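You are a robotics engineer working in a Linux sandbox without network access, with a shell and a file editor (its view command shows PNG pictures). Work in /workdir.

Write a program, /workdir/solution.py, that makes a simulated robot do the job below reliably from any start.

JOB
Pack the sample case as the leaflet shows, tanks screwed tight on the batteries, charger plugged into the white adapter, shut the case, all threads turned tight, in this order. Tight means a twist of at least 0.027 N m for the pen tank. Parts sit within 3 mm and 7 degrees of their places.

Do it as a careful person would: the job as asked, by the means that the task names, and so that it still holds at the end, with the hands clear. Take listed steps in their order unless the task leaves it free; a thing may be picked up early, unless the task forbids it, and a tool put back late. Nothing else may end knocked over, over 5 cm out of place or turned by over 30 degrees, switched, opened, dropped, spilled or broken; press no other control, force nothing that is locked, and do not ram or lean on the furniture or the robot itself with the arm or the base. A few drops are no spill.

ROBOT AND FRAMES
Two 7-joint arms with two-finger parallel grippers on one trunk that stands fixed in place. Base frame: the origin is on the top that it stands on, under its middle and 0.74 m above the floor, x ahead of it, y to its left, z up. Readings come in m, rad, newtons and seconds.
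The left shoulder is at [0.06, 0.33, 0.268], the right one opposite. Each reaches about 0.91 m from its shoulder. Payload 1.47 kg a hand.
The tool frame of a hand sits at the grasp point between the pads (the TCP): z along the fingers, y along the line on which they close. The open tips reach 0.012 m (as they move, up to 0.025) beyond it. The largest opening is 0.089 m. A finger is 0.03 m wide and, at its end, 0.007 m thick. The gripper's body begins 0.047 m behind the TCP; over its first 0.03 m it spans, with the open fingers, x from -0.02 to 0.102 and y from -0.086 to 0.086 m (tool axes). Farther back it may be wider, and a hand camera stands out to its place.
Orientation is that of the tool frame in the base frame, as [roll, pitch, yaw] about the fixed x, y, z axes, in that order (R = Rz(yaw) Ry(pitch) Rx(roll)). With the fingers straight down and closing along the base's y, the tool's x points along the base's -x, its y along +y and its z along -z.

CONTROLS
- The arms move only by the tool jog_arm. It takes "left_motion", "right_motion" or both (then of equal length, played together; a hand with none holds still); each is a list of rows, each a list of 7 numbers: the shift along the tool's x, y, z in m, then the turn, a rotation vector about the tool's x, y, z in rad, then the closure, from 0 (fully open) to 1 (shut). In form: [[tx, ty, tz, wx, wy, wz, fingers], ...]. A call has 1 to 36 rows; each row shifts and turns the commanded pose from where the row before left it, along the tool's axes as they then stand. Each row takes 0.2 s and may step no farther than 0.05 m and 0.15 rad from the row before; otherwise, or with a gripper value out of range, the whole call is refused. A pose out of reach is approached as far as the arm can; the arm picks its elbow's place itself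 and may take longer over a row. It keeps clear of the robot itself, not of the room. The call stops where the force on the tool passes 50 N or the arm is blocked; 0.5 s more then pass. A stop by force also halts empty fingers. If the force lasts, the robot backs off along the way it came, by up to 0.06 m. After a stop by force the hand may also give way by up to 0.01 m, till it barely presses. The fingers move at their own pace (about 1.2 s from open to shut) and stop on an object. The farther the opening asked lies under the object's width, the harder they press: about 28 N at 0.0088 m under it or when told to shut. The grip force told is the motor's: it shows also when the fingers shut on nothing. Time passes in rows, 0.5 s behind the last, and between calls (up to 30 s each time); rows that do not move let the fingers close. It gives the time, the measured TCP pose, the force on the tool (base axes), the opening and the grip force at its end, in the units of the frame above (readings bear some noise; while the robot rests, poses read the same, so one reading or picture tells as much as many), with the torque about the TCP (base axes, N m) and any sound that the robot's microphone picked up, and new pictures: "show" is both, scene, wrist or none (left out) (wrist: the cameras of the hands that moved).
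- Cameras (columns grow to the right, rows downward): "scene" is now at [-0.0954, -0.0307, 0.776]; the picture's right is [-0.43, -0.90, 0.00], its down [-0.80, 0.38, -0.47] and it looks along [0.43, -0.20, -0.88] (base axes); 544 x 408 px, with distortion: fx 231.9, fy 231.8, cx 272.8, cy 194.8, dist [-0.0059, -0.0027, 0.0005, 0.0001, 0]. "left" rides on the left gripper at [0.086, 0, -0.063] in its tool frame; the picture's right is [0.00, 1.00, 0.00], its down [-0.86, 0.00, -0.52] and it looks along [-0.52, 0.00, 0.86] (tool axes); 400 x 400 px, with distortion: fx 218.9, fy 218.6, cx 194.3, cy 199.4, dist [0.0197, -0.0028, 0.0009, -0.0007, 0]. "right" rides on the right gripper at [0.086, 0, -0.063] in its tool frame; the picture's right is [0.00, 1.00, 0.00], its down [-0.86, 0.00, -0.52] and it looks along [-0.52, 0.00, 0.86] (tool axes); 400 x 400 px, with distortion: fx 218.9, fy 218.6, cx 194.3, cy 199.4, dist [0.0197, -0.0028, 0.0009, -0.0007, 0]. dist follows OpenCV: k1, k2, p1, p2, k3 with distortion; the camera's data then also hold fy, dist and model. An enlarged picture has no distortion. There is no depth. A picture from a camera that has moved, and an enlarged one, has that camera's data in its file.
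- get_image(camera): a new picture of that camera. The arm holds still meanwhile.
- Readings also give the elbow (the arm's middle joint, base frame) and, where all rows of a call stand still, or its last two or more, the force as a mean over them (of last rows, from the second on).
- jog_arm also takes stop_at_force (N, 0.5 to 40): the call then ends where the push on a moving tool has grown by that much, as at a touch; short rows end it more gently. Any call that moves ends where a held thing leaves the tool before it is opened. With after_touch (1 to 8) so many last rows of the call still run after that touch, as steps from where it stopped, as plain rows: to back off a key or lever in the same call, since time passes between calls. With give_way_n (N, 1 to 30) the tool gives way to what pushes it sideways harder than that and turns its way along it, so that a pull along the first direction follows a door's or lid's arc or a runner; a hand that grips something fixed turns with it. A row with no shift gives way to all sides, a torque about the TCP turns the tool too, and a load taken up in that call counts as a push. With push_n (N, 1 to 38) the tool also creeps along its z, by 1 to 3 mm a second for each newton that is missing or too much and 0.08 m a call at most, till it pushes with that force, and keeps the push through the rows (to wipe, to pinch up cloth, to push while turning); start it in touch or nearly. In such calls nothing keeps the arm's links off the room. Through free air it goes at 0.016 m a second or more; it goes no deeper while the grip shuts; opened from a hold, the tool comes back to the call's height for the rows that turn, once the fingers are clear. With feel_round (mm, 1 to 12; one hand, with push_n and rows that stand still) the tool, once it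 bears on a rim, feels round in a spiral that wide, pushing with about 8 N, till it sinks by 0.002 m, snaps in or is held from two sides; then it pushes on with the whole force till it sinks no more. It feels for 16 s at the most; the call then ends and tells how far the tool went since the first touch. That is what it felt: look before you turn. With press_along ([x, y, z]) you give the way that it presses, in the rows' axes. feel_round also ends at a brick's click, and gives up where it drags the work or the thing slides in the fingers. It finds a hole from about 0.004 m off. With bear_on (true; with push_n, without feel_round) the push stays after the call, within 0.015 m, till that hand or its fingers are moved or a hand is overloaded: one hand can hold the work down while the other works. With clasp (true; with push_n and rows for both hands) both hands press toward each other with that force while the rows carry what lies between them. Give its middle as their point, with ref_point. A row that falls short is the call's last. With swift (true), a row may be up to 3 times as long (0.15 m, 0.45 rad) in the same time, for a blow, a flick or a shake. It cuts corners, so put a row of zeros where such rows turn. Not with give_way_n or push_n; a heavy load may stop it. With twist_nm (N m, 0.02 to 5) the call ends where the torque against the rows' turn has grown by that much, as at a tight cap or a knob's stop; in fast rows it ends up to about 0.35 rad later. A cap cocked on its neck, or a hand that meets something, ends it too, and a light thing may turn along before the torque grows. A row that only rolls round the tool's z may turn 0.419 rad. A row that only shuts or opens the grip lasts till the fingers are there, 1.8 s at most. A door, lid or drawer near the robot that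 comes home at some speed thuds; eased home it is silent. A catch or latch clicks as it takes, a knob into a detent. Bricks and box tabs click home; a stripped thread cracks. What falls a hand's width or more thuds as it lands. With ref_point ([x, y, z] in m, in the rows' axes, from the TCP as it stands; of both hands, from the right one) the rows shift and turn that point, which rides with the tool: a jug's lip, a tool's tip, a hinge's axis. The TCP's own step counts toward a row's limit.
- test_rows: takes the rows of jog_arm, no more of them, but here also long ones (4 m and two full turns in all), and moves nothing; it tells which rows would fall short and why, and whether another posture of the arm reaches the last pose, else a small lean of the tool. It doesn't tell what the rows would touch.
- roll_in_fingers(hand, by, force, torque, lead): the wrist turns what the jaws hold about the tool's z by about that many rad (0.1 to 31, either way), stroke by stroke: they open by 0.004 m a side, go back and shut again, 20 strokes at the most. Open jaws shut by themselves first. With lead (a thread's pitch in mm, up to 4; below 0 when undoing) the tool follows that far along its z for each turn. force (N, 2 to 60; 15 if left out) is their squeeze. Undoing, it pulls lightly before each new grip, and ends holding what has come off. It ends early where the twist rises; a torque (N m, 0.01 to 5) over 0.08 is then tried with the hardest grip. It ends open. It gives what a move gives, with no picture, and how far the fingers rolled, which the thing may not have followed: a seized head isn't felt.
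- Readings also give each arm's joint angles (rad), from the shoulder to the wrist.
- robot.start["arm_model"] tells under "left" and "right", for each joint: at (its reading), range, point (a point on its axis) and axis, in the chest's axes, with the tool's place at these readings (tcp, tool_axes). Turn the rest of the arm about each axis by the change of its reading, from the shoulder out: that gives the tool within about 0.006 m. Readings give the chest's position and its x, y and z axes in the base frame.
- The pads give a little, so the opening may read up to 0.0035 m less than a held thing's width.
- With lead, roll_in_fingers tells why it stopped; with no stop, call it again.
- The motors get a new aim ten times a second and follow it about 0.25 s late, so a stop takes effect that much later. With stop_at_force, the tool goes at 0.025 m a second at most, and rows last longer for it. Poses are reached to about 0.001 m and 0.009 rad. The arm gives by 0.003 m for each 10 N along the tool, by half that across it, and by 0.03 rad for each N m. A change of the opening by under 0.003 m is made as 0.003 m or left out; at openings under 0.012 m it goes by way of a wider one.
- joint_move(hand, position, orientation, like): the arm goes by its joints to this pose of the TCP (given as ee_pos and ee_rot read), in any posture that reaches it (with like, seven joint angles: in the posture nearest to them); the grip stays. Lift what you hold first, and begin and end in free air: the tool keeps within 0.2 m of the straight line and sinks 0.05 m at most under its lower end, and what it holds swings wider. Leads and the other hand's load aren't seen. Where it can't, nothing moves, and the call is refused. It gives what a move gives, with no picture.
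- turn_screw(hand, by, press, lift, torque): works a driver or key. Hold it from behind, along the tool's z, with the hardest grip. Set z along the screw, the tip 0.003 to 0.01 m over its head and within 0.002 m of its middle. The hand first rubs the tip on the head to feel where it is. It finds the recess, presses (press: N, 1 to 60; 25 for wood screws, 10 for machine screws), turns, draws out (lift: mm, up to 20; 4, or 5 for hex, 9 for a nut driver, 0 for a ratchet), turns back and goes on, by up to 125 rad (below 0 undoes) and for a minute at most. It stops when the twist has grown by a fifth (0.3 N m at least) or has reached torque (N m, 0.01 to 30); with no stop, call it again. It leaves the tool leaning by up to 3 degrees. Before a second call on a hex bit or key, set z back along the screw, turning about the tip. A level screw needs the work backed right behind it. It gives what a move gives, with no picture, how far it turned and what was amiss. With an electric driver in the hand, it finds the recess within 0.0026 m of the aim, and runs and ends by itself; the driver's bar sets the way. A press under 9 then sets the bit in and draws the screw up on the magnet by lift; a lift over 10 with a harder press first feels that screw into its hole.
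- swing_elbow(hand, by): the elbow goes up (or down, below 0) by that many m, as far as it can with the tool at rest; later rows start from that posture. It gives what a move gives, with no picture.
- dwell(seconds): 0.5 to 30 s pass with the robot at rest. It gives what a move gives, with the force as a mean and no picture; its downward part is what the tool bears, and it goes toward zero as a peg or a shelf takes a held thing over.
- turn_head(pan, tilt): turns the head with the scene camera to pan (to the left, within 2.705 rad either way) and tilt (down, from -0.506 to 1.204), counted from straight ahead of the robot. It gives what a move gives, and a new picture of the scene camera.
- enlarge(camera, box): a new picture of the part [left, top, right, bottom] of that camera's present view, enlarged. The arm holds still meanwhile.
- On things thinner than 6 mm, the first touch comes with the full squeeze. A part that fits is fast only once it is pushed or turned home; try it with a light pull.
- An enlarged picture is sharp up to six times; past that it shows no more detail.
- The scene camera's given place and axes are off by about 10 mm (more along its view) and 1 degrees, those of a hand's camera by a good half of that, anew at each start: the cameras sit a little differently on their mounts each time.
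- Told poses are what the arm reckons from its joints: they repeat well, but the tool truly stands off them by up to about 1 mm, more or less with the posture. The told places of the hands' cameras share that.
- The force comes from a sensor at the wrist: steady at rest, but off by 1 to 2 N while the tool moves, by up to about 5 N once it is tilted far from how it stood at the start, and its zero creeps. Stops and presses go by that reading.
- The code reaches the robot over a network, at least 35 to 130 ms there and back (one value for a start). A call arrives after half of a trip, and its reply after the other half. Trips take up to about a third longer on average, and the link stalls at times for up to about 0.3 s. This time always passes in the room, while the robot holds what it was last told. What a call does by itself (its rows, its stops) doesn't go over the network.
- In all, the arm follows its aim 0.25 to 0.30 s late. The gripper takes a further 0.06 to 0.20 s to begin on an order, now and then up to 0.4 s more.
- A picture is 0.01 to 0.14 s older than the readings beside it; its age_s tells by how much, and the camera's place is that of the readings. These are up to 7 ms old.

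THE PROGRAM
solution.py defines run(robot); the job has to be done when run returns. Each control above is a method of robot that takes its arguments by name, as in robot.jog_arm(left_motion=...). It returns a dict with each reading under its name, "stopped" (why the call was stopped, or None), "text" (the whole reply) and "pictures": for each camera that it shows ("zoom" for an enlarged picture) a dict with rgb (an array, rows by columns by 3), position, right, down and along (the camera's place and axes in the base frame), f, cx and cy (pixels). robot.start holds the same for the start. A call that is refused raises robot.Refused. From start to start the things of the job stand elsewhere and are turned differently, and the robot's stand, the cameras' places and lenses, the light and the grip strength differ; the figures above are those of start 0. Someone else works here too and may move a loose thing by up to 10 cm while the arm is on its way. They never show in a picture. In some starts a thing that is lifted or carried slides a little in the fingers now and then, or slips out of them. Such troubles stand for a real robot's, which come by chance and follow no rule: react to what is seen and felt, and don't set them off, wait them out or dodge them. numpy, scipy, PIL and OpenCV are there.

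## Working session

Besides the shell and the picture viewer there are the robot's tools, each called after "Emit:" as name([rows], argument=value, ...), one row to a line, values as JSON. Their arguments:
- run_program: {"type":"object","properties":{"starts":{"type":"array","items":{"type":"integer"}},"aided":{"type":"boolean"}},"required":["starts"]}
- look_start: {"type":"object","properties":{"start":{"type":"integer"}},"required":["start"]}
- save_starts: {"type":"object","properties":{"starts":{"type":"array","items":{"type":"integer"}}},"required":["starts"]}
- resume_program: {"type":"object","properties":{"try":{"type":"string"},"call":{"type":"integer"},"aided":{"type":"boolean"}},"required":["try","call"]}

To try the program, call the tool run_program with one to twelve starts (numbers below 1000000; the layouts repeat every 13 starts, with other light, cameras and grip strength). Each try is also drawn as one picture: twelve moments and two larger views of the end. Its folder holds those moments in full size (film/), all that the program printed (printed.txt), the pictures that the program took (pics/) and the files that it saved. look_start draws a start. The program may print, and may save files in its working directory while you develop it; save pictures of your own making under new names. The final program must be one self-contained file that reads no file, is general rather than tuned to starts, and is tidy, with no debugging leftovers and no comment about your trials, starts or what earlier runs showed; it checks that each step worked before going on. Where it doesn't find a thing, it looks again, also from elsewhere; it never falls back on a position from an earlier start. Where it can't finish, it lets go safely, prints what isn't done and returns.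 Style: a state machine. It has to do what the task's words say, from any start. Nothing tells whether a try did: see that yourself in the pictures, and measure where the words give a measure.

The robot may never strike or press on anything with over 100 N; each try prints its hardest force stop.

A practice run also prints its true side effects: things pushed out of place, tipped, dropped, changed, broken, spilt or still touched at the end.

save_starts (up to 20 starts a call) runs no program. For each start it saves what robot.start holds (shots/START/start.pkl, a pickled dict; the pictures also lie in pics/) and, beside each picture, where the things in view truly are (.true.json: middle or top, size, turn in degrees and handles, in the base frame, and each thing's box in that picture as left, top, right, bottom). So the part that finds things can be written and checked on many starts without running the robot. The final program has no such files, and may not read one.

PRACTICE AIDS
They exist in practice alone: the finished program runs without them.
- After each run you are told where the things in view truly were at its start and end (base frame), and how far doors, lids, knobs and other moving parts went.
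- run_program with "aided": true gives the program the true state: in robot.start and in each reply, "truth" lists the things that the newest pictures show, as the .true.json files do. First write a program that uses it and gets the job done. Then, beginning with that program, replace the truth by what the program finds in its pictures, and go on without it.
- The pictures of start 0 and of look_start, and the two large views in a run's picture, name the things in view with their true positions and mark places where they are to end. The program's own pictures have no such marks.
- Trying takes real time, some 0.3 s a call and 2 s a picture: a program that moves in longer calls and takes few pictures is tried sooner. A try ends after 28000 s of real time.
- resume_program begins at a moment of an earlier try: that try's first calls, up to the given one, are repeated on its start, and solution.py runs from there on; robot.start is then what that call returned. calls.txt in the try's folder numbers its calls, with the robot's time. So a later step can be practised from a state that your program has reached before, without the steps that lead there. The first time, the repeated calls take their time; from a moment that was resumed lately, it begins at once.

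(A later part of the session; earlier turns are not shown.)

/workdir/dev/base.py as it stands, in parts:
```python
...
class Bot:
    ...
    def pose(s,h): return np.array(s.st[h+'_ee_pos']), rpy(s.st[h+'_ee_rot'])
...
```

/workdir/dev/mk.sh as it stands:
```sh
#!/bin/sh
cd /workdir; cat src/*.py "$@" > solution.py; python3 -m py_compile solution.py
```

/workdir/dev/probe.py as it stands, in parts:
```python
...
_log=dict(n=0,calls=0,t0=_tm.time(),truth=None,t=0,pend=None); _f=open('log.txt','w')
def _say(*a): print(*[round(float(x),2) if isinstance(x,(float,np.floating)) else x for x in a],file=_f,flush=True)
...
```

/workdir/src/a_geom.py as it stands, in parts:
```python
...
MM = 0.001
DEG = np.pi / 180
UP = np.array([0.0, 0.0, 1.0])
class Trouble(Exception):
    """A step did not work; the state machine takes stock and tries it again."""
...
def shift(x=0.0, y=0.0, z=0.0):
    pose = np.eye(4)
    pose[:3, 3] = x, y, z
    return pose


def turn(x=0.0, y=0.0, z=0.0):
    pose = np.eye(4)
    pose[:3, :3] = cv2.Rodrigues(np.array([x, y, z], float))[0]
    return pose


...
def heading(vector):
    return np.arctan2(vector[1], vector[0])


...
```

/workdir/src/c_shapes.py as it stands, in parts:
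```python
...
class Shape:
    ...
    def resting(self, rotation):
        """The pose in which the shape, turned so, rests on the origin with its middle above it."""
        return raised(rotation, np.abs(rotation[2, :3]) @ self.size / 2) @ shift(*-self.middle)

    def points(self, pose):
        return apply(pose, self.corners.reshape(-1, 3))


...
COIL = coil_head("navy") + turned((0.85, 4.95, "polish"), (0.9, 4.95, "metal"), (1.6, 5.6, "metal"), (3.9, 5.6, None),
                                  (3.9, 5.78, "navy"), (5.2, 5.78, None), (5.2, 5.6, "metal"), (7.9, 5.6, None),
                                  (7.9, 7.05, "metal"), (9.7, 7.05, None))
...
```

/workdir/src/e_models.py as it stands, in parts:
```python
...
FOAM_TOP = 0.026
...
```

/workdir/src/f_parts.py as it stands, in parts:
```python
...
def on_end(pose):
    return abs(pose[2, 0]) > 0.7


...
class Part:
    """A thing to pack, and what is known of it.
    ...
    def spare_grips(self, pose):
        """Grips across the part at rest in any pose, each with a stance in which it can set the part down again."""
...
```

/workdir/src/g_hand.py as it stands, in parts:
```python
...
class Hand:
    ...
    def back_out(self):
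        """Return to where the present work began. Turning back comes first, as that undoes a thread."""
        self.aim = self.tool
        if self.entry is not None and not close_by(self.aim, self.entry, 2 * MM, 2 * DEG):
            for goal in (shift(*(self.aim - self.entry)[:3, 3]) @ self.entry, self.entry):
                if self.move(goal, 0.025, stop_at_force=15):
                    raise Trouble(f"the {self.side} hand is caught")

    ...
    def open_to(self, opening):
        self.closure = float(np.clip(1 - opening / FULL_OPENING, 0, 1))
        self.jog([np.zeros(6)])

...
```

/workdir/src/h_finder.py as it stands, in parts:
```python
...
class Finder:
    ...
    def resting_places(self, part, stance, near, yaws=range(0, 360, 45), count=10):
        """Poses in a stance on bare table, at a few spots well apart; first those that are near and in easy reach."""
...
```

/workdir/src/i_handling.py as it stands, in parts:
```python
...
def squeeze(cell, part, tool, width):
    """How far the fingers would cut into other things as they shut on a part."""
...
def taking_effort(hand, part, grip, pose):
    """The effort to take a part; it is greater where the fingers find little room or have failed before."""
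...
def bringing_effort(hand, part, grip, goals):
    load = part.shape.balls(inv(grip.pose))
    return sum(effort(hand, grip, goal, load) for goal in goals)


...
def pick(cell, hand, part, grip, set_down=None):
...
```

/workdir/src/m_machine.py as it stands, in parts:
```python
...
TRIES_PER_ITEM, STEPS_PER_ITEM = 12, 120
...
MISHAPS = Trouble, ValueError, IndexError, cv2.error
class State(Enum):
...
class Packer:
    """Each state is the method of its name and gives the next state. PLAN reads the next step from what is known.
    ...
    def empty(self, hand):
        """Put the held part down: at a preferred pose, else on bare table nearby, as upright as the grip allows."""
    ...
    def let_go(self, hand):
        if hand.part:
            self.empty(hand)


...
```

```bash
cd /workdir && cat src/e_models.py; cat dev/probe.py; cat dev/drop2.py
```

```text
# ---------------------------------------------------------------- the fingers and the case as the cameras see them

# Straight edges of a finger (mm): from and to (x, y beyond the pad's face, z beyond the tip), and the way out.
FINGER_EDGES = [((16.05, 6.98, -14), (16.05, 6.98, -5), (1, 1, 0)), ((15.17, 2.8, -1.8), (15.17, 6.2, -1.8), (1, 0, 1)),
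                ((-11, 0.06, -1.57), (10, 0.06, -1.57), (0, -1, 1)),
                ((-14.56, 0.06, -30), (-14.56, 0.06, -6), (-1, -1, 0)),
                ((7.99, 13.96, -27), (7.99, 13.96, -14), (1, 1, 0))]

FOAM_TOP = 0.026
HINGE_X = -0.0895
BOTTLE_ROWS = (13.55, -24.45, -62.5, -100.5)
PEN_ROWS = (63.55, 31.55)
COIL_ROWS = (107.55, 81.55, 55.55)
BOTTLE_TAG_X, PEN_TAG_Y = -78.7, -118.2
# Openings in the foam (mm; x toward the case's front, y to its left): x0, x1, y0, y1, or x, y and radius.
POCKETS = ([(x - 7.72, x + 7.72, -113.4, 32.4) for x in PEN_ROWS]
           + [(12.5, 80.5, -66.5, -38.5), (14.35, 40.75, 88.75, 110.35), (17.05, 38.05, 50.7, 88.75),
              (3.55, 51.55, 60.55, 82.55), (-33.75, 0.3, 46.85, 68.3), (-75.25, -33.75, 41.9, 73.3),
              (-39.5, -17.5, -119.6, 34.55)]
           + [(-50.9, -7.7, y - 10.25, y + 10.25) for y in BOTTLE_ROWS]
           + [(-71.25, -50.9, y - 8, y + 8) for y in BOTTLE_ROWS])
ROUND_POCKETS = [(63.5, y, 6.67) for y in COIL_ROWS] + [(-50.5, 100.6, 16.7)]


def finger_outline(opening):
    pieces = []
    for (start, end, out), sign in itertools.product(FINGER_EDGES, (1, -1)):
        ends = np.array([start, end]) * MM + (0, opening / 2, finger_tip(opening))
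        points, tangents = along(ends * (1, sign, 1), MM)
        pieces.append((points, tangents, np.tile(np.multiply(out, (1, sign, 1)), (len(points), 1))))
    points, tangents, out = (np.concatenate(column) for column in zip(*pieces))

    def outline(picture, pose):
        across = unit(np.cross(tangents, points - apply(inv(pose), picture.eye)))
        keep = picture.shows(picture.pixels(apply(pose, points)))
        return points[keep], across[keep], np.sign((across * out).sum(1))[keep]
    return outline


def in_pockets(points, grown=0.0):
    """In how many of the foam's openings each point of the case lies."""
    x, y = points[..., 0] / MM, points[..., 1] / MM
    return (sum((x > x0 - grown) & (x < x1 + grown) & (y > y0 - grown) & (y < y1 + grown) for x0, x1, y0, y1 in POCKETS)
            + sum(np.hypot(x - cx, y - cy) < radius + grown for cx, cy, radius in ROUND_POCKETS))


def rectangle(x0, x1, y0, y1):
    return along(np.array([(x0, y0, 0), (x1, y0, 0), (x1, y1, 0), (x0, y1, 0)]) * MM, 2.5 * MM, True)


def foam_edges():
    """Points on the foam's edges, the way from each onto the foam, and 1 where that is the brighter side."""
    rims = [rectangle(*pocket) for pocket in POCKETS]
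    rims += [along(np.c_[x + radius * np.cos(SIDES), y + radius * np.sin(SIDES), 0 * SIDES] * MM, 2 * MM, True)
             for x, y, radius in ROUND_POCKETS]
    points, tangents = (np.concatenate(column) for column in zip(*rims))
    out = np.cross(tangents, UP)
    keep = np.all([(in_pockets(points + MM * (out + side * tangents)) == 0)
                   & (in_pockets(points + MM * (side * tangents - out)) > 0) for side in (-1.2, 1.2)], 0)
    front_and_sides = np.array([(-85.4, -122.4, 0), (84.5, -122.4, 0), (84.5, 121.6, 0), (-85.4, 121.6, 0)])
    border, way = along(front_and_sides * MM, 4 * MM)
    edges = [(points[keep], tangents[keep], 1), (border, -way, 1)]
    edges += [(*rectangle(BOTTLE_TAG_X - 5, BOTTLE_TAG_X + 5, y - 11.05, y + 11.05), 0) for y in BOTTLE_ROWS]
    return (np.vstack([points for points, _, _ in edges]), np.cross(np.vstack([way for _, way, _ in edges]), UP),
            np.concatenate([np.full(len(points), brighter) for points, _, brighter in edges]))


FOAM_POINTS, FOAM_ACROSS, FOAM_BRIGHTER = foam_edges()


def case_outline(hidden):
    def outline(picture, pose):
        keep = ~picture.conceals(apply(pose, FOAM_POINTS), hidden)
        return FOAM_POINTS[keep], FOAM_ACROSS[keep], FOAM_BRIGHTER[keep]
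    return outline


import pickle as _pk, sys as _sys, time as _tm
np.set_printoptions(precision=2,suppress=True,linewidth=170)
_log=dict(n=0,calls=0,t0=_tm.time(),truth=None,t=0,pend=None); _f=open('log.txt','w')
def _say(*a): print(*[round(float(x),2) if isinstance(x,(float,np.floating)) else x for x in a],file=_f,flush=True)
Cell.note=lambda self,*a: _say('    v%d'%_log['n'],*a)
_call=Cell.call
def _flush(c):
    if _log['pend']:
        d=_log['pend']; _log['pend']=None; W=c.whereabouts()
        d.update(case=c.case,parts={p.name:(W.get(p),p.packed,p in c.items and p.mate is None) for p in c.parts}); _pk.dump(d,open('v%03d.pkl'%d['n'],'wb'))
def _c(self,control,**k):
    if control!='enlarge' or _log['pend']: _flush(self)
    r=_call(self,control,**k); _log['calls']+=1; _log['t']=r.get('t',_log['t']); _log['cell']=self
    if r.get('truth'): _log['truth']=r['truth']
    if r.get('stopped') and 'asked' not in r['stopped']: _say('    [%d] stop %s: %s'%(_log['calls'],control,r['stopped'][:250]))
    if 'heard' in r: _say('    [%d] heard %s'%(_log['calls'],r['heard']))
    return r
Cell.call=_c
_dev=Hand.develop
def _d(self,shot):
    p=_dev(self,shot)
    if self.grey is None and _sys._getframe(1).f_code.co_name=='overview': return p
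    pass; c=self.cell; _flush(c); _log['n']+=1
    _log['pend']=dict(n=_log['n'],shot={**shot,"rgb":np.clip(shot["rgb"],0,255).astype(np.uint8)},pose=p.pose,grey=0.0 if self.grey is None else self.grey,side=self.side,tool=self.tool,opening=self.opening,truth=_log['truth'],by=_sys._getframe(2).f_code.co_name,
      hands={s:(h.tool,h.opening,h.part and h.part.name,h.hold) for s,h in c.hands.items()},call=_log['calls'])
    return p
Hand.develop=_d
def _wrap(name):
    f=getattr(Packer,name)
    def g(self):
        _say('%s %s [call %d, t %.0f, real %.0f]'%(name.upper(),self.part.name if self.part else '',_log['calls'],_log['t'],_tm.time()-_log['t0']))
        try: return f(self)
        except Trouble as e: _say('  TROUBLE',e,'[call %d]'%_log['calls']); raise
        except Exception: import traceback; _say('  TROUBLE EXC',traceback.format_exc()[-700:]); raise
        finally: _flush(self.cell)
    setattr(Packer,name,g)
for _s in State:
    if _s.name not in('PLAN','END'): _wrap(_s.name.lower())
_mh=Cell.measure_held
def _mh2(self,hand,picture):
    try: _mh(self,hand,picture)
    finally:
        if _log['truth']:
            c=apply(hand.held,hand.part.shape.middle); t=min(_log['truth'],key=lambda t:np.linalg.norm(c-t['centre']))
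            _say('        true',t['name'][:12],(t['centre']-c)@hand.tool[:3,:3]*1e3,'tilt',t.get('tilt'),'vs',np.degrees(np.arccos(abs(hand.held[2,0]))))
Cell.measure_held=_mh2
_rec=Packer.recover
Packer.recover=lambda self: State.FINISH if len(self.troubles)>=_log.get("max",4) else _rec(self)
_fin=Packer.finish
def _finish(self):
    if _log['truth'] and self.cell.case is not None:
        for t in _log['truth']:
            d=apply(inv(self.cell.case),t['centre'])*1000
            if abs(d[0])<90 and abs(d[1])<125: _say('   ',t['name'],d,t.get('yaw'),t.get('tilt'))
    return _fin(self)
Packer.finish=_finish
# drop test: tin and coils are let fall on their way, with some momentum; an item that cannot be recovered is skipped
_log['max']=99; TRIES_PER_ITEM=7; _D=dict(R=None,plan=None)
def _plan(h):
    if _D['R'] is None:
        R=_D['R']=np.random.default_rng(int(h.cell.robot.start['pictures']['left']['rgb'].sum())); _D['plan']={k:R.uniform() for k in('tin','coil 1','coil 2','coil 3')}; _say('DROPS',_D['plan'])
    return h.part and h.part.name in _D['plan'] and h.set_down is None
def _fall(h,poses):
    p=h.part; del _D['plan'][p.name]; c=1-(h.opening+.008)/FULL_OPENING; k=len(poses)
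    rows=[[*map(float,offset(np.eye(4),inv(a)@b)),c if i>=k-2 else 1.] for i,(a,b) in enumerate(zip([h.aim]+poses,poses))]
    h.cell.call('jog_arm',**{h.side+'_motion':rows+[[0.]*6+[c]]*2}); h.aim=h.tool
    _say('DROP',p.name,h.side,apply(h.held,p.shape.middle),'in case',apply(inv(h.cell.case),apply(h.held,p.shape.middle)))
    h.jog([np.zeros(6)])
_sw=Hand.swing
def _swing(self,pose,joints):
    if _plan(self) and _D['R'].uniform()<.5:
        q=self.read('joint angles'); e=q+(joints-q)*_D['R'].uniform(.3,1); ch=offset(self.arm.tool(q),self.arm.tool(e))
        n=max(3,int(max(np.linalg.norm(ch[:3])/.03,np.abs(e-q).max()/.08,np.linalg.norm(ch[3:])/.1))+1)
        _fall(self,[self.arm.tool(x)@inv(self.arm.tool(q))@self.aim for x in np.linspace(q,e,n+1)[1:]])
    return _sw(self,pose,joints)
Hand.swing=_swing
_lift=lift
def lift(h):
    if _plan(h) and _D['plan'][h.part.name]<.2:
        _fall(h,[raised(h.aim,z) for z in np.linspace(0,_D['R'].uniform(.035,.06),6)[1:]])
    _lift(h)
def run(robot):
    m=Packer(robot); fin=Packer.finish; Packer.finish=lambda s:0; out=[]
    for _ in range(5):
        m.run()
        if m.is_shut or m.item is None: break
        it=m.item; _say('GIVE UP',it.name); out.append(it.name)
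        for h in m.hands:
            try: h.back_out(); m.let_go(h)
            except MISHAPS as e: _say('  giveup',e); h.part=None; h.open_to(.04)
        m.cell.items.remove(it); m.item=m.part=None; m.troubles=[]; m.steps=[]
    _say('RESULT',out,m.is_shut); fin(m)
import builtins; print=lambda *a,**k: builtins.print(*a,**k) if k else None
```

```bash
cd /workdir && dev/mk.sh && (python3 dev/sim.py 0 1 2 3 4 5 6 > /tmp/a.txt 2>&1 &) ; python3 dev/sim.py 7 8 9 10 11 12 | cut -c1-260; sleep 20; cut -c1-260 /tmp/a.txt
```

```text
7 OK tan:r whi:r tan:r pur:r car:r whi:l cha:l red:r yel:r gre:r bro:r tin:l coi:r coi:r coi:r | gap 12 ('place', 'charger') calls 396 moves 168 13s
8 OK OPEN tan:r whi:r tan:r pur:r car:l whi:l cha:l red:r yel:r gre:r bro:r tin:l coi:l coi:l coi:l | gap 7 ('place', 'tin') calls 406 moves 172 12s
9 OK tan:r whi:r tan:r pur:r car:r whi:l cha:l red:r yel:r gre:r bro:r tin:l coi:l coi:r coi:r | gap 12 ('place', 'charger') calls 408 moves 180 13s
10 OK tan:r whi:r tan:r pur:r car:r whi:l cha:l red:r yel:r gre:r bro:r tin:l coi:l coi:l coi:l | gap 10 ('pick', 'charger') calls 405 moves 177 12s
11 OK tan:r whi:r tan:r pur:r car:r whi:l cha:l red:r yel:r gre:r bro:r tin:l coi:l coi:l coi:r | gap 8 ('pick', 'car adapter') calls 388 moves 160 12s
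12 OK tan:r whi:r tan:r pur:r car:r whi:l cha:l red:r yel:r gre:r bro:r tin:l coi:l coi:r coi:r | gap 12 ('place', 'charger') calls 397 moves 169 12s
0 OK tan:r whi:r tan:r pur:r car:r whi:r* down whi:l cha:l red:r yel:r gre:r bro:r tin:l coi:l coi:l coi:r | gap 9 ('pick', 'white adapter') calls 421 moves 183 15s
1 OK tan:r whi:r tan:r pur:r car:r whi:l cha:l red:r yel:r gre:r bro:r tin:l coi:r coi:r coi:r | gap 12 ('place', 'charger') calls 393 moves 165 12s
2 OK tan:r whi:r tan:r pur:r car:r whi:l cha:r red:r yel:r gre:r bro:r tin:r coi:l coi:r coi:r | gap 7 ('pick', 'charger') calls 417 moves 189 15s
3 OK tan:r whi:r tan:r pur:r car:r whi:l cha:l red:r yel:r gre:r bro:r tin:l coi:l coi:l coi:r | gap 12 ('place', 'charger') calls 410 moves 182 12s
4 OK tan:r whi:r tan:r pur:r car:r whi:l cha:l red:r yel:r gre:r bro:r tin:l coi:l coi:r coi:r | gap 12 ('place', 'charger') calls 396 moves 168 12s
5 OK tan:r whi:r tan:r pur:r car:r whi:l cha:l red:r yel:r gre:r bro:r tin:l coi:l coi:l coi:r | gap 12 ('place', 'charger') calls 389 moves 161 13s
6 OK tan:r whi:r tan:r pur:r car:r whi:l cha:l red:r yel:r gre:r bro:r tin:l coi:l coi:r coi:r | gap 11 ('pick', 'green bottle') calls 390 moves 162 14s
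```

```bash
cd /workdir && cat > dev/e20.py <<'EOF'
# staged test: coil 1 upside down, coils 2 and 3 lying against the case's wall; only the coils are packed
_log['max']=99; TRIES_PER_ITEM=6; _up=Part.uprightness; _staged=set()
def _step(m,part,want,rests):
    Part.uprightness=(lambda s,p:-_up(s,p)) if want<_up(part,part.pose) else _up
    try:
        poses=[part.pose]+[part.pose@turn(x=45*DEG)]*bool(on_end(part.pose))
        o=[(g.drawback+taking_effort(h,part,g,P),h,g,P,st) for P in poses for g,st in part.spare_grips(P) if _up(part,st)==want for h in m.hands]
    finally: Part.uprightness=_up
    for cost,h,g,P,st in sorted((x for x in o if x[0]<9),key=lambda x:x[0]):
        for rest in rests(st,g):
            if bringing_effort(h,part,g,[rest])<4:
                _say('STAGE',part.name,want,h.side,cost,g.width,rest[:3,3]); part.pose=P; pick(m.cell,h,part,g,[rest]); m.empty(h); part.shape=COIL; return
    raise Trouble('no staging')
def _stage(m,part):
    c=m.cell; free=lambda st,g: m.finder.resting_places(part,st,np.array([.33,-.05,0]))
    def wall(yaws):
        def rests(st,g):
            for x,y,n in [(x,.126,(0,1,0)) for x in (.01,.04,.06)]+[(.09,y,(1,0,0)) for y in (.08,.03)]:
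                for yaw in yaws:
                    n=np.array(n,float); T=turn(z=yaw*DEG+heading(n)-np.pi/2)@COIL.resting(st)
                    P=c.case@shift(*np.array([x,y,-FOAM_TOP])+n*(.002-(COIL.points(T)@n).min()))@T
                    if squeeze(c,part,P@g.pose,g.width)<1.5*MM: yield P
        return rests
    _step(m,part,1,free); _step(m,part,0,free)
    k=int(part.name[-1]); _step(m,part,*[(-1,free),(0,wall((0,180))),(0,wall((45,225,135,315)))][k-1])
    part.known=False
_plan=Packer.plan
def _p(m):
    s=_plan(m)
    if m.item and not m.item.name.startswith('coil'): return State.FINISH
    if s is State.PICK and m.item.name not in _staged:
        _staged.add(m.item.name); _stage(m,m.item); _say('STAGED',m.item.name); return State.PLAN
    return s
Packer.plan=_p
def run(robot):
    m=Packer(robot); fin=Packer.finish; Packer.finish=lambda s:0; out=[]; it=m.cell.items; it[:]=it[-3:]+it[:-3]
    for _ in range(3):
        m.run()
        if not m.item.name.startswith('coil'): break
        i=m.item; _say('GIVE UP',i.name); out.append(i.name)
        for h in m.hands:
            try: h.back_out(); m.let_go(h)
            except MISHAPS as e: _say('  giveup',e); h.part=None; h.open_to(.04)
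        it.remove(i); m.item=m.part=None; m.troubles=[]; m.steps=[]
    _say('RESULT',out); fin(m)
import builtins; print=lambda *a,**k: builtins.print(*a,**k) if k else None
EOF
dev/mk.sh dev/probe.py dev/e20.py && grep -n "^RACKED_COIL\|^COIL\|def coil" -A6 src/c_shapes.py | head -40
```

```text
129:def coil_head(ring_colour):
130-    return turned((9.7, 7.2, "metal"), (9.8, 7.2, None), (9.8, 6.47, "metal"), (19.1, 6.47, None),
131-                  (19.1, 6.65, ring_colour), (20.6, 6.65, None), (20.6, 6.47, "white"), (21.1, 6.47, "white"),
132-                  (22, 5.55, None), (21, 2.53, "black"), (22.05, 2.53, None))
133-
134-
135-# On the rack a coil's stem is hidden, and from above its ring shows no colour.
136:RACKED_COIL = coil_head("dark") + turned((0.9, 4.6, "outside"), (8, 4.6, None))
137:COIL = coil_head("navy") + turned((0.85, 4.95, "polish"), (0.9, 4.95, "metal"), (1.6, 5.6, "metal"), (3.9, 5.6, None),
138-                                  (3.9, 5.78, "navy"), (5.2, 5.78, None), (5.2, 5.6, "metal"), (7.9, 5.6, None),
139-                                  (7.9, 7.05, "metal"), (9.7, 7.05, None))
140-
141-
142-def finger_boxes(opening):
143-    """The two fingers' plates, backings and knuckles, and the palm, in the tool frame: middle and half sizes."""
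```

Emit:
run_program(starts=[112,115,116,118], aided=true)

```text
start 112: the program ran to its end; ended at 774 s after 483 calls; force stops 0; side effects: none; picture: runs/046_start112/film.png
truly, at the start (base frame, m): sample case middle [0.262, -0.259, 0.013], turned 99.0 degrees; white pen battery middle [0.402, -0.574, 0.02], turned 171.0 degrees; purple pen battery middle [0.352, -0.566, 0.02], turned 171.0 degrees; tobacco sample bottle middle [0.235, -0.6, 0.02], turned -99.0 degrees; menthol sample bottle middle [0.25, -0.501, 0.02], turned -99.0 degrees; vanilla sample bottle middle [0.227, -0.649, 0.02], turned -99.0 degrees; cherry sample bottle middle [0.242, -0.55, 0.02], turned -99.0 degrees; white mains adapter middle [0.224, -0.063, 0.02], turned 93.0 degrees; car adapter middle [0.213, 0.035, 0.02], turned -177.0 degrees; spare coil middle [0.281, 0.015, 0.02], turned 93.0 degrees; spare coil middle [0.279, 0.055, 0.02], turned 93.0 degrees; spare coil middle [0.276, 0.095, 0.02], turned 93.0 degrees; seal tin middle [0.366, 0.076, 0.014], turned 93.0 degrees; pen tank middle [0.417, -0.033, 0.02], turned -177.0 degrees; pen tank middle [0.367, -0.036, 0.02], turned -177.0 degrees; plug-in charger middle [0.298, -0.059, 0.02], turned 93.0 degrees
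truly, at the end (base frame, m): sample case middle [0.262, -0.259, 0.013], turned 99.0 degrees; white pen battery middle [0.402, -0.574, 0.02], turned 171.0 degrees; purple pen battery middle [0.352, -0.566, 0.02], turned 171.0 degrees; tobacco sample bottle middle [0.235, -0.6, 0.02], turned -99.0 degrees; menthol sample bottle middle [0.25, -0.501, 0.02], turned -99.0 degrees; vanilla sample bottle middle [0.227, -0.649, 0.02], turned -99.0 degrees; cherry sample bottle middle [0.242, -0.55, 0.02], turned -99.0 degrees; white mains adapter middle [0.222, -0.067, 0.02], turned 94.0 degrees; car adapter middle [0.21, 0.032, 0.02], turned -176.0 degrees; spare coil middle [0.316, -0.194, 0.03], turned -35.0 degrees; spare coil middle [0.312, -0.168, 0.03], turned -80.0 degrees; spare coil middle [0.308, -0.143, 0.03], turned -81.0 degrees; seal tin middle [0.362, 0.074, 0.014], turned 94.0 degrees; pen tank middle [0.415, -0.035, 0.02], turned -176.0 degrees; pen tank middle [0.365, -0.038, 0.02], turned -176.0 degrees; plug-in charger middle [0.296, -0.061, 0.02], turned 94.0 degrees

start 115: the program ran to its end; ended at 827 s after 511 calls; force stops 0; side effects: none; picture: runs/046_start115/film.png
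truly, at the start (base frame, m): sample case middle [0.276, -0.28, 0.013], turned 85.0 degrees; white pen battery middle [0.334, -0.551, 0.02], turned -178.0 degrees; purple pen battery middle [0.284, -0.553, 0.02], turned -178.0 degrees; tobacco sample bottle middle [0.175, -0.608, 0.02], turned -88.0 degrees; menthol sample bottle middle [0.171, -0.508, 0.02], turned -88.0 degrees; vanilla sample bottle middle [0.176, -0.658, 0.02], turned -88.0 degrees; cherry sample bottle middle [0.173, -0.558, 0.02], turned -88.0 degrees; white mains adapter middle [0.156, -0.053, 0.02], turned 105.0 degrees; car adapter middle [0.126, 0.041, 0.02], turned -165.0 degrees; seal tin middle [0.268, 0.111, 0.014], turned 105.0 degrees; pen tank middle [0.34, 0.015, 0.02], turned -165.0 degrees; pen tank middle [0.291, 0.002, 0.02], turned -165.0 degrees; plug-in charger middle [0.228, -0.034, 0.02], turned 105.0 degrees; sample case leaflet middle [-0.029, -0.624, 0.133], turned 89.0 degrees; parts board middle [0.224, 0.042, 0.009], turned 105.0 degrees; sample case lid middle [0.16, -0.271, 0.114], turned to 96.3 degrees (shut 0.0, open 100.0)
truly, at the end (base frame, m): sample case middle [0.276, -0.28, 0.013], turned 85.0 degrees; white pen battery middle [0.334, -0.551, 0.02], turned -178.0 degrees; purple pen battery middle [0.284, -0.553, 0.02], turned -178.0 degrees; tobacco sample bottle middle [0.175, -0.608, 0.02], turned -88.0 degrees; menthol sample bottle middle [0.171, -0.508, 0.02], turned -88.0 degrees; vanilla sample bottle middle [0.176, -0.658, 0.02], turned -88.0 degrees; white mains adapter middle [0.156, -0.053, 0.02], turned 105.0 degrees; car adapter middle [0.126, 0.041, 0.02], turned -165.0 degrees; spare coil middle [0.346, -0.204, 0.03], turned -28.0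 degrees; spare coil middle [0.344, -0.23, 0.03], turned 46.0 degrees; seal tin middle [0.268, 0.111, 0.014], turned 105.0 degrees; pen tank middle [0.34, 0.014, 0.02], turned -165.0 degrees; pen tank middle [0.291, 0.002, 0.02], turned -165.0 degrees; plug-in charger middle [0.228, -0.034, 0.02], turned 105.0 degrees; parts board middle [0.23, -0.586, 0.009], turned 92.0 degrees; sample case leaflet middle [-0.029, -0.624, 0.133], turned 89.0 degrees
truly, parts that move: sample case lid turns from 0 (shut) to 100 (open) degrees: 96.3 at the start, 96.3 to 96.3 on the way, 96.3 at the end

start 116: the program ran to its end; ended at 293 s after 194 calls; force stops 0; side effects: none; picture: runs/046_start116/film.png
truly, at the start (base frame, m): sample case middle [0.277, -0.243, 0.013], turned 90.0 degrees; white pen battery middle [0.285, -0.481, 0.02], turned -174.0 degrees; purple pen battery middle [0.235, -0.486, 0.02], turned -174.0 degrees; tobacco sample bottle middle [0.13, -0.549, 0.02], turned -84.0 degrees; menthol sample bottle middle [0.12, -0.449, 0.02], turned -84.0 degrees; vanilla sample bottle middle [0.135, -0.598, 0.02], turned -84.0 degrees; cherry sample bottle middle [0.125, -0.499, 0.02], turned -84.0 degrees; white mains adapter middle [0.14, -0.006, 0.02], turned 92.0 degrees; car adapter middle [0.132, 0.092, 0.02], turned -178.0 degrees; spare coil middle [0.199, 0.071, 0.02], turned 92.0 degrees; spare coil middle [0.198, 0.111, 0.02], turned 92.0 degrees; spare coil middle [0.196, 0.151, 0.02], turned 92.0 degrees; seal tin middle [0.285, 0.13, 0.014], turned 92.0 degrees; pen tank middle [0.335, 0.02, 0.02], turned -178.0 degrees; pen tank middle [0.285, 0.018, 0.02], turned -178.0 degrees; plug-in charger middle [0.214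, -0.003, 0.02], turned 92.0 degrees
truly, at the end (base frame, m): sample case middle [0.277, -0.243, 0.013], turned 90.0 degrees; white pen battery middle [0.285, -0.481, 0.02], turned -174.0 degrees; purple pen battery middle [0.235, -0.486, 0.02], turned -174.0 degrees; tobacco sample bottle middle [0.13, -0.549, 0.02], turned -84.0 degrees; menthol sample bottle middle [0.12, -0.449, 0.02], turned -84.0 degrees; vanilla sample bottle middle [0.135, -0.598, 0.02], turned -84.0 degrees; cherry sample bottle middle [0.125, -0.499, 0.02], turned -84.0 degrees; white mains adapter middle [0.14, -0.006, 0.02], turned 92.0 degrees; car adapter middle [0.132, 0.092, 0.02], turned -178.0 degrees; spare coil middle [0.341, -0.16, 0.03], turned -43.0 degrees; spare coil middle [0.341, -0.135, 0.03], turned -43.0 degrees; spare coil middle [0.341, -0.187, 0.03], turned 2.0 degrees; seal tin middle [0.285, 0.13, 0.014], turned 92.0 degrees; pen tank middle [0.335, 0.02, 0.02], turned -178.0 degrees; pen tank middle [0.285, 0.018, 0.02], turned -178.0 degrees; plug-in charger middle [0.214, -0.003, 0.02], turned 92.0 degrees

start 118: the program ran to its end; ended at 1426 s after 898 calls; force stops 0; side effects: none; picture: runs/046_start118/film.png
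truly, at the start (base frame, m): sample case middle [0.268, -0.287, 0.013], turned 93.0 degrees; white pen battery middle [0.34, -0.525, 0.02], turned 175.0 degrees; purple pen battery middle [0.29, -0.521, 0.02], turned 175.0 degrees; tobacco sample bottle middle [0.175, -0.563, 0.02], turned -95.0 degrees; menthol sample bottle middle [0.183, -0.463, 0.02], turned -95.0 degrees; vanilla sample bottle middle [0.171, -0.613, 0.02], turned -95.0 degrees; cherry sample bottle middle [0.179, -0.513, 0.02], turned -95.0 degrees; white mains adapter middle [0.126, -0.019, 0.02], turned 97.0 degrees; car adapter middle [0.109, 0.078, 0.02], turned -173.0 degrees; spare coil middle [0.168, 0.142, 0.02], turned 97.0 degrees; seal tin middle [0.259, 0.128, 0.014], turned 97.0 degrees; pen tank middle [0.317, 0.023, 0.02], turned -173.0 degrees; pen tank middle [0.268, 0.017, 0.02], turned -173.0 degrees; plug-in charger middle [0.199, -0.01, 0.02], turned 97.0 degrees; sample case leaflet middle [-0.117, -0.645, 0.133], turned 90.0 degrees; parts board middle [0.233, -0.548, 0.009], turned 85.0 degrees
truly, at the end (base frame, m): sample case middle [0.268, -0.287, 0.013], turned 93.0 degrees; white pen battery middle [0.34, -0.525, 0.02], turned 175.0 degrees; purple pen battery middle [0.29, -0.521, 0.02], turned 175.0 degrees; tobacco sample bottle middle [0.175, -0.563, 0.02], turned -95.0 degrees; menthol sample bottle middle [0.183, -0.463, 0.02], turned -95.0 degrees; vanilla sample bottle middle [0.171, -0.613, 0.02], turned -95.0 degrees; cherry sample bottle middle [0.179, -0.513, 0.02], turned -95.0 degrees; white mains adapter middle [0.126, -0.019, 0.02], turned 97.0 degrees; car adapter middle [0.109, 0.078, 0.02], turned -173.0 degrees; spare coil middle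 [0.328, -0.203, 0.03], turned -70.0 degrees; spare coil middle [0.329, -0.228, 0.03], turned 37.0 degrees; seal tin middle [0.259, 0.128, 0.014], turned 97.0 degrees; pen tank middle [0.317, 0.023, 0.02], turned -173.0 degrees; pen tank middle [0.268, 0.017, 0.02], turned -173.0 degrees; plug-in charger middle [0.199, -0.01, 0.02], turned 97.0 degrees; parts board middle [0.233, -0.548, 0.009], turned 85.0 degrees
truly, parts that move: sample case lid turns from 0 (shut) to 100 (open) degrees: 96.1 at the start, 72.6 to 96.1 on the way, 94.7 at the end
```

```bash
cd /workdir; for s in 112 115 116 118; do echo == $s; grep -E "STAGE|TROUBLE|GIVE|RESULT|detour|pinpoint|LID|stop " runs/046_start$s/log.txt | cut -c1-190; done
```

```text
== 112
FIND_LID  [call 49, t 48, real 178]
OPEN_LID  [call 58, t 90, real 199]
FIND_LID  [call 76, t 120, real 235]
STAGE coil 1 1 right 0.74 0.01 [ 0.37 -0.13 -0.  ]
STAGE coil 1 0 right 1.46 0.01 [ 0.36 -0.14  0.01]
    v17 detour right 0.01 [ 0.36 -0.12  0.01] [ 0.71 -0.71  0.  ]
    v19 detour right 0.01 [ 0.37 -0.13 -0.  ] [-0.  0.  1.]
STAGE coil 2 1 left 0.74 0.01 [ 0.37 -0.13 -0.  ]
STAGE coil 2 0 right 1.3 0.01 [ 0.36 -0.14  0.01]
    v30 detour right 0.01 [ 0.36 -0.12  0.01] [ 0.71 -0.71  0.  ]
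  TROUBLE the coil 2 is not where it was [call 217]
    v33 pinpoint [0.64 0.63 0.57 0.56] 0.64 [ 363.75 -135.97    6.78] [ 0.71  0.7  -0.08]
    v33 detour left 0.01 [ 0.37 -0.19  0.01] [ 0.71 -0.71 -0.  ]
    v35 detour right 0.01 [ 0.38 -0.19 -0.  ] [-0.  0.  1.]
STAGE coil 3 1 left 0.74 0.01 [ 0.37 -0.13 -0.  ]
STAGE coil 3 0 right 1.3 0.01 [ 0.36 -0.14  0.01]
STAGE coil 3 0 left 3.82 0.01 [ 0.24 -0.13  0.01]
STAGED coil 3
    v53 pinpoint [0.66 0.66 0.6  0.59] 0.66 [ 247.97 -116.45    6.54] [ 0.61  0.79 -0.04]
    v53 detour left 0.02 [ 0.36 -0.12  0.01] [ 0.71 -0.71  0.  ]
  TROUBLE the left hand met something on its way to the coil 3 [call 395]
    v56 pinpoint [0.65 0.65 0.56 0.56] 0.65 [ 248.29 -116.41    7.31] [ 0.61  0.79 -0.04]
    v56 detour left 0.02 [ 0.36 -0.12  0.01] [ 0.71 -0.71  0.  ]
    v58 detour right 0.01 [ 0.37 -0.13 -0.  ] [-0.  0.  1.]
RESULT []
== 115
FIND_LID  [call 71, t 96, real 212]
    v16 pinpoint [0.57 0.57 0.57 0.57] 0.57 [ 283.52 -552.9    20.66] [-0.04  1.   -0.01]
STAGE coil 1 1 right 0.96 0.01 [ 0.33 -0.08 -0.  ]
STAGE coil 1 0 left 1.36 0.01 [ 0.32 -0.08  0.01]
STAGE coil 1 -1 left 1.57 0.01 [ 0.33 -0.08  0.02]
STAGED coil 1
    v33 pinpoint [0.55 0.54 0.53 0.26] 0.55 [329.15 -85.52  11.18] [-0.   -0.01 -1.  ]
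    v33 detour left 0.01 [ 0.34 -0.08  0.01] [-1. -0. -0.]
    v35 detour left 0.01 [ 0.33 -0.08 -0.  ] [-0.  0.  1.]
STAGE coil 2 1 left 0.74 0.01 [ 0.33 -0.08 -0.  ]
STAGE coil 2 0 left 1.19 0.01 [ 0.32 -0.08  0.01]
    v46 detour right 0.01 [ 0.33 -0.08 -0.  ] [-0.  0.  1.]
  TROUBLE the coil 2 is not where it was [call 335]
    v49 pinpoint [0.66 0.66 0.66 0.54] 0.66 [321.27 -85.48   8.48] [ 0.99 -0.01 -0.1 ]
    v49 detour left 0.01 [ 0.34 -0.09  0.01] [-0.71  0.71  0.  ]
    v51 detour right 0.01 [ 0.33 -0.08 -0.  ] [-0.  0.  1.]
STAGE coil 3 1 right 0.81 0.01 [ 0.33 -0.08 -0.  ]
STAGE coil 3 0 right 1.22 0.01 [ 0.32 -0.08  0.01]
STAGE coil 3 0 left 3.3 0.01 [ 0.29 -0.15  0.01]
    v65 pinpoint [0.65 0.65 0.63 0.52] 0.65 [316.36 -88.57   8.03] [ 0.99 -0.02 -0.1 ]
    v65 detour left 0.01 [ 0.33 -0.09 -0.  ] [-0.  0.  1.]
RESULT []
== 116
FIND_LID  [call 49, t 48, real 179]
STAGE coil 1 1 right 0.73 0.01 [ 0.33 -0.07 -0.  ]
STAGE coil 2 1 right 0.8 0.01 [ 0.33 -0.07 -0.  ]
STAGE coil 3 1 right 0.81 0.01 [ 0.33 -0.07 -0.  ]
RESULT []
== 118
FIND_LID  [call 49, t 48, real 180]
STAGE coil 1 1 right 0.99 0.01 [ 0.33 -0.07 -0.  ]
STAGE coil 1 0 left 1.36 0.01 [ 0.32 -0.07  0.01]
STAGE coil 1 -1 left 2.04 0.01 [ 0.33 -0.07  0.02]
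STAGED coil 1
LOWER_LID coil 1 [call 197, t 301, real 509]
FIND_LID coil 1 [call 205, t 352, real 549]
  TROUBLE no camera gets to the place [call 214]
OPEN_LID coil 1 [call 307, t 466, real 724]
FIND_LID coil 1 [call 323, t 518, real 773]
    v41 pinpoint [0.15 0.13 0.12 0.11] 0.15 [162.45 120.65   1.37] [ 0.29 -0.46  0.84]
  TROUBLE the coil 1 is not made out where it seemed to be [call 349]
LOWER_LID coil 1 [call 415, t 650, real 983]
FIND_LID coil 1 [call 423, t 697, real 1017]
  TROUBLE no camera gets to the place [call 432]
OPEN_LID coil 1 [call 516, t 798, real 1176]
FIND_LID coil 1 [call 531, t 848, real 1228]
    v65 pinpoint [0.13 0.12 0.11 0.11] 0.13 [ 315.34 -342.96   22.26] [ 0.13 -0.98  0.13]
  TROUBLE the coil 1 is not made out where it seemed to be [call 551]
    v76 pinpoint [0.59 0.57 0.39 0.36] 0.59 [328.67 -69.31  10.68] [-0.  0. -1.]
    v76 detour right 0.01 [ 0.34 -0.07  0.01] [-1.  0.  0.]
    v78 detour left 0.01 [ 0.33 -0.07 -0.  ] [-0.  0.  1.]
STAGE coil 2 1 right 0.87 0.01 [ 0.33 -0.07 -0.  ]
STAGE coil 2 0 left 1.36 0.01 [ 0.32 -0.07  0.01]
    v89 detour right 0.01 [ 0.33 -0.07 -0.  ] [-0.  0.  1.]
STAGE coil 3 1 right 0.82 0.01 [ 0.33 -0.07 -0.  ]
STAGE coil 3 0 right 1.22 0.01 [ 0.32 -0.07  0.01]
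STAGE coil 3 0 right 3.18 0.01 [ 0.28 -0.14  0.01]
    v103 pinpoint [0.64 0.63 0.62 0.48] 0.64 [317.83 -73.99   7.27] [ 0.99 -0.02 -0.1 ]
    v103 detour right 0.01 [ 0.33 -0.07 -0.  ] [-0.  0.  1.]
RESULT []
```

```bash
cd /workdir && grep -n -A22 "STAGE coil 3 0 left 3.3" runs/046_start115/log.txt | cut -c1-200; grep -n -A14 "STAGE coil 3 0 right 3.18" runs/046_start118/log.txt | cut -c1-200; grep -n -A42 "STAGE coil 3 0 left 3.82" runs/046_start112/log.txt | cut -c1-200; cat runs/046_start11[258]/printed.txt | cut -c1-200
```

```text
147:STAGE coil 3 0 left 3.3 0.01 [ 0.29 -0.15  0.01]
148-    v63 resting coil 3 0.74 [-12.84  -3.11   0.     0.     1.34  -0.16]
149-RECOVER coil 3 [call 458, t 734, real 956]
150-PINPOINT coil 3 [call 458, t 734, real 956]
151-    v65 pinpoint [0.65 0.65 0.63 0.52] 0.65 [316.36 -88.57   8.03] [ 0.99 -0.02 -0.1 ]
152-PICK coil 3 [call 468, t 750, real 978]
153-    v65 pick coil 3 None None inf
154-    v65 detour left 0.01 [ 0.33 -0.09 -0.  ] [-0.  0.  1.]
155-    v66 resting coil 3 0.64 [ 0.76  0.61  0.    0.07 -0.4   0.73]
156-PUT_DOWN coil 3 [call 480, t 787, real 1019]
157-    v67    still 0.78 [ 0.84 -0.03 -0.79  0.    0.17 -0.  ]
158-    v67 held coil 3 0.78 0.76 [ 0.08  0.02 -1.16 -0.    0.17  0.02]
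159-        true spare coil [-0.74  0.09  0.99] tilt 2 vs 0.11
160-PICK coil 3 [call 488, t 801, real 1032]
161-    v67 pick coil 3 left 1 1.04
162-    v68 resting coil 3 0.72 [-1.39  0.03  0.    0.12 -1.41 -0.  ]
163-PLACE coil 3 [call 496, t 810, real 1041]
164-    v69 case 0.99 [-0.03 -0.01  0.31  0.11  0.05  0.06]
165-    v70    still 0.91 [ 2.38 -0.1  -2.63 -0.02 -0.81  0.02]
166-    v70 held coil 3 0.91 0.89 [-0.16  0.02 -3.47 -0.05 -0.82  0.03]
167-        true spare coil [ 0.99  0.32 -0.51] tilt 2 vs 0.15
168-    v71    still 0.81 [ 2.45 -0.13 -2.47 -0.02 -0.88  0.02]
169-    v71 held coil 3 0.81 0.84 [-0.   -0.02 -3.4  -0.03 -0.89  0.03]
201:STAGE coil 3 0 right 3.18 0.01 [ 0.28 -0.14  0.01]
202-    v101 resting coil 3 0.57 [-12.32  -3.46   0.     0.02   1.8   -1.31]
203-RECOVER coil 3 [call 828, t 1319, real 1832]
204-PINPOINT coil 3 [call 828, t 1319, real 1832]
205-    v103 pinpoint [0.64 0.63 0.62 0.48] 0.64 [317.83 -73.99   7.27] [ 0.99 -0.02 -0.1 ]
206-PICK coil 3 [call 838, t 1334, real 1855]
207-    v103 pick coil 3 None None inf
208-    v103 detour right 0.01 [ 0.33 -0.07 -0.  ] [-0.  0.  1.]
209-    v104 resting coil 3 0.75 [-0.02  0.75 -0.    0.02 -0.7   0.28]
210-PUT_DOWN coil 3 [call 849, t 1366, real 1893]
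211-    v105    still 0.73 [-0.4   0.05 -0.16 -0.01  0.6   0.  ]
212-    v105 held coil 3 0.73 0.69 [-0.25 -0.01  0.14 -0.01  0.6   0.  ]
213-        true spare coil [-0.45 -0.18 -0.08] tilt 2 vs 0.31
214-PICK coil 3 [call 857, t 1380, real 1911]
215-    v105 pick coil 3 left 1 1.05
128:STAGE coil 3 0 left 3.82 0.01 [ 0.24 -0.13  0.01]
129-    v47 resting coil 3 0.76 [-4.78 -3.97  0.   -1.05  1.04 -0.87]
130-    v48    still 0.79 [ 0.33 -0.02 -0.28  0.02  0.75 -0.02]
131-    v48 held coil 3 0.79 0.74 [ 0.05 -0.04 -0.67  0.04  0.75  0.08]
132-        true spare coil [0.24 0.51 0.08] tilt 92 vs 89.94
133-STAGED coil 3
134-SEARCH coil 3 [call 354, t 558, real 763]
135-    v49 find coil 3 [0.29 0.24 0.23 0.2  0.11]
136-    v50 find coil 3 [0.18 0.14 0.09 0.08 0.06]
137-    v51 find coil 3 [0.5  0.17 0.17 0.15 0.09]
138-    v51 find coil 3 [0.5  0.29 0.24 0.23 0.2 ]
139-PINPOINT coil 3 [call 378, t 587, real 816]
140-    v53 pinpoint [0.66 0.66 0.6  0.59] 0.66 [ 247.97 -116.45    6.54] [ 0.61  0.79 -0.04]
141-PICK coil 3 [call 385, t 609, real 843]
142-    v53 pick coil 3 None None inf
143-    v53 detour left 0.02 [ 0.36 -0.12  0.01] [ 0.71 -0.71  0.  ]
144-    v54 resting coil 3 0.71 [-0.46  0.47 -0.    0.3  -0.25 -0.37]
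145-  TROUBLE the left hand met something on its way to the coil 3 [call 395]
146-RECOVER coil 3 [call 395, t 635, real 869]
147-PINPOINT coil 3 [call 397, t 638, real 873]
148-    v56 pinpoint [0.65 0.65 0.56 0.56] 0.65 [ 248.29 -116.41    7.31] [ 0.61  0.79 -0.04]
149-PICK coil 3 [call 407, t 652, real 895]
150-    v56 pick coil 3 None None inf
151-    v56 detour left 0.02 [ 0.36 -0.12  0.01] [ 0.71 -0.71  0.  ]
152-    v57 resting coil 3 0.7 [ 0.2  -0.    0.   -0.06  0.08  0.75]
153-PUT_DOWN coil 3 [call 419, t 682, real 923]
154-    v58    still 0.7 [ 0.39  0.07 -0.96  0.    0.01 -0.01]
155-    v58 held coil 3 0.7 0.75 [-0.43 -0.13 -0.94  0.06  0.01 -0.13]
156-        true spare coil [-0.46 -0.38  0.58] tilt 93 vs 89.8
157-PICK coil 3 [call 427, t 697, real 942]
158-    v58 pick coil 3 None None inf
159-    v58 detour right 0.01 [ 0.37 -0.13 -0.  ] [-0.  0.  1.]
160-    v59 resting coil 3 0.63 [-0.51 -0.71 -0.    0.64  0.6  -3.68]
161-PUT_DOWN coil 3 [call 439, t 717, real 964]
162-    v60    still 0.73 [ 0.8   0.05 -1.29 -0.01  1.12  0.01]
163-    v60 held coil 3 0.73 0.7 [-0.13 -0.24 -1.56  0.04  1.13 -0.23]
164-        true spare coil [-0.47 -0.66  0.46] tilt 3 vs 0.07
165-PICK coil 3 [call 447, t 732, real 981]
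166-    v60 pick coil 3 left 1 1.05
167-    v61 resting coil 3 0.78 [-1.08  0.41  0.    0.11 -0.97 -0.  ]
168-PLACE coil 3 [call 458, t 747, real 996]
169-    v62 case 1.0 [ 0.23  0.23  0.79 -0.    0.04  0.06]
170-    v63    still 0.86 [ 2.57 -0.08 -1.91  0.    0.24 -0.01]
```

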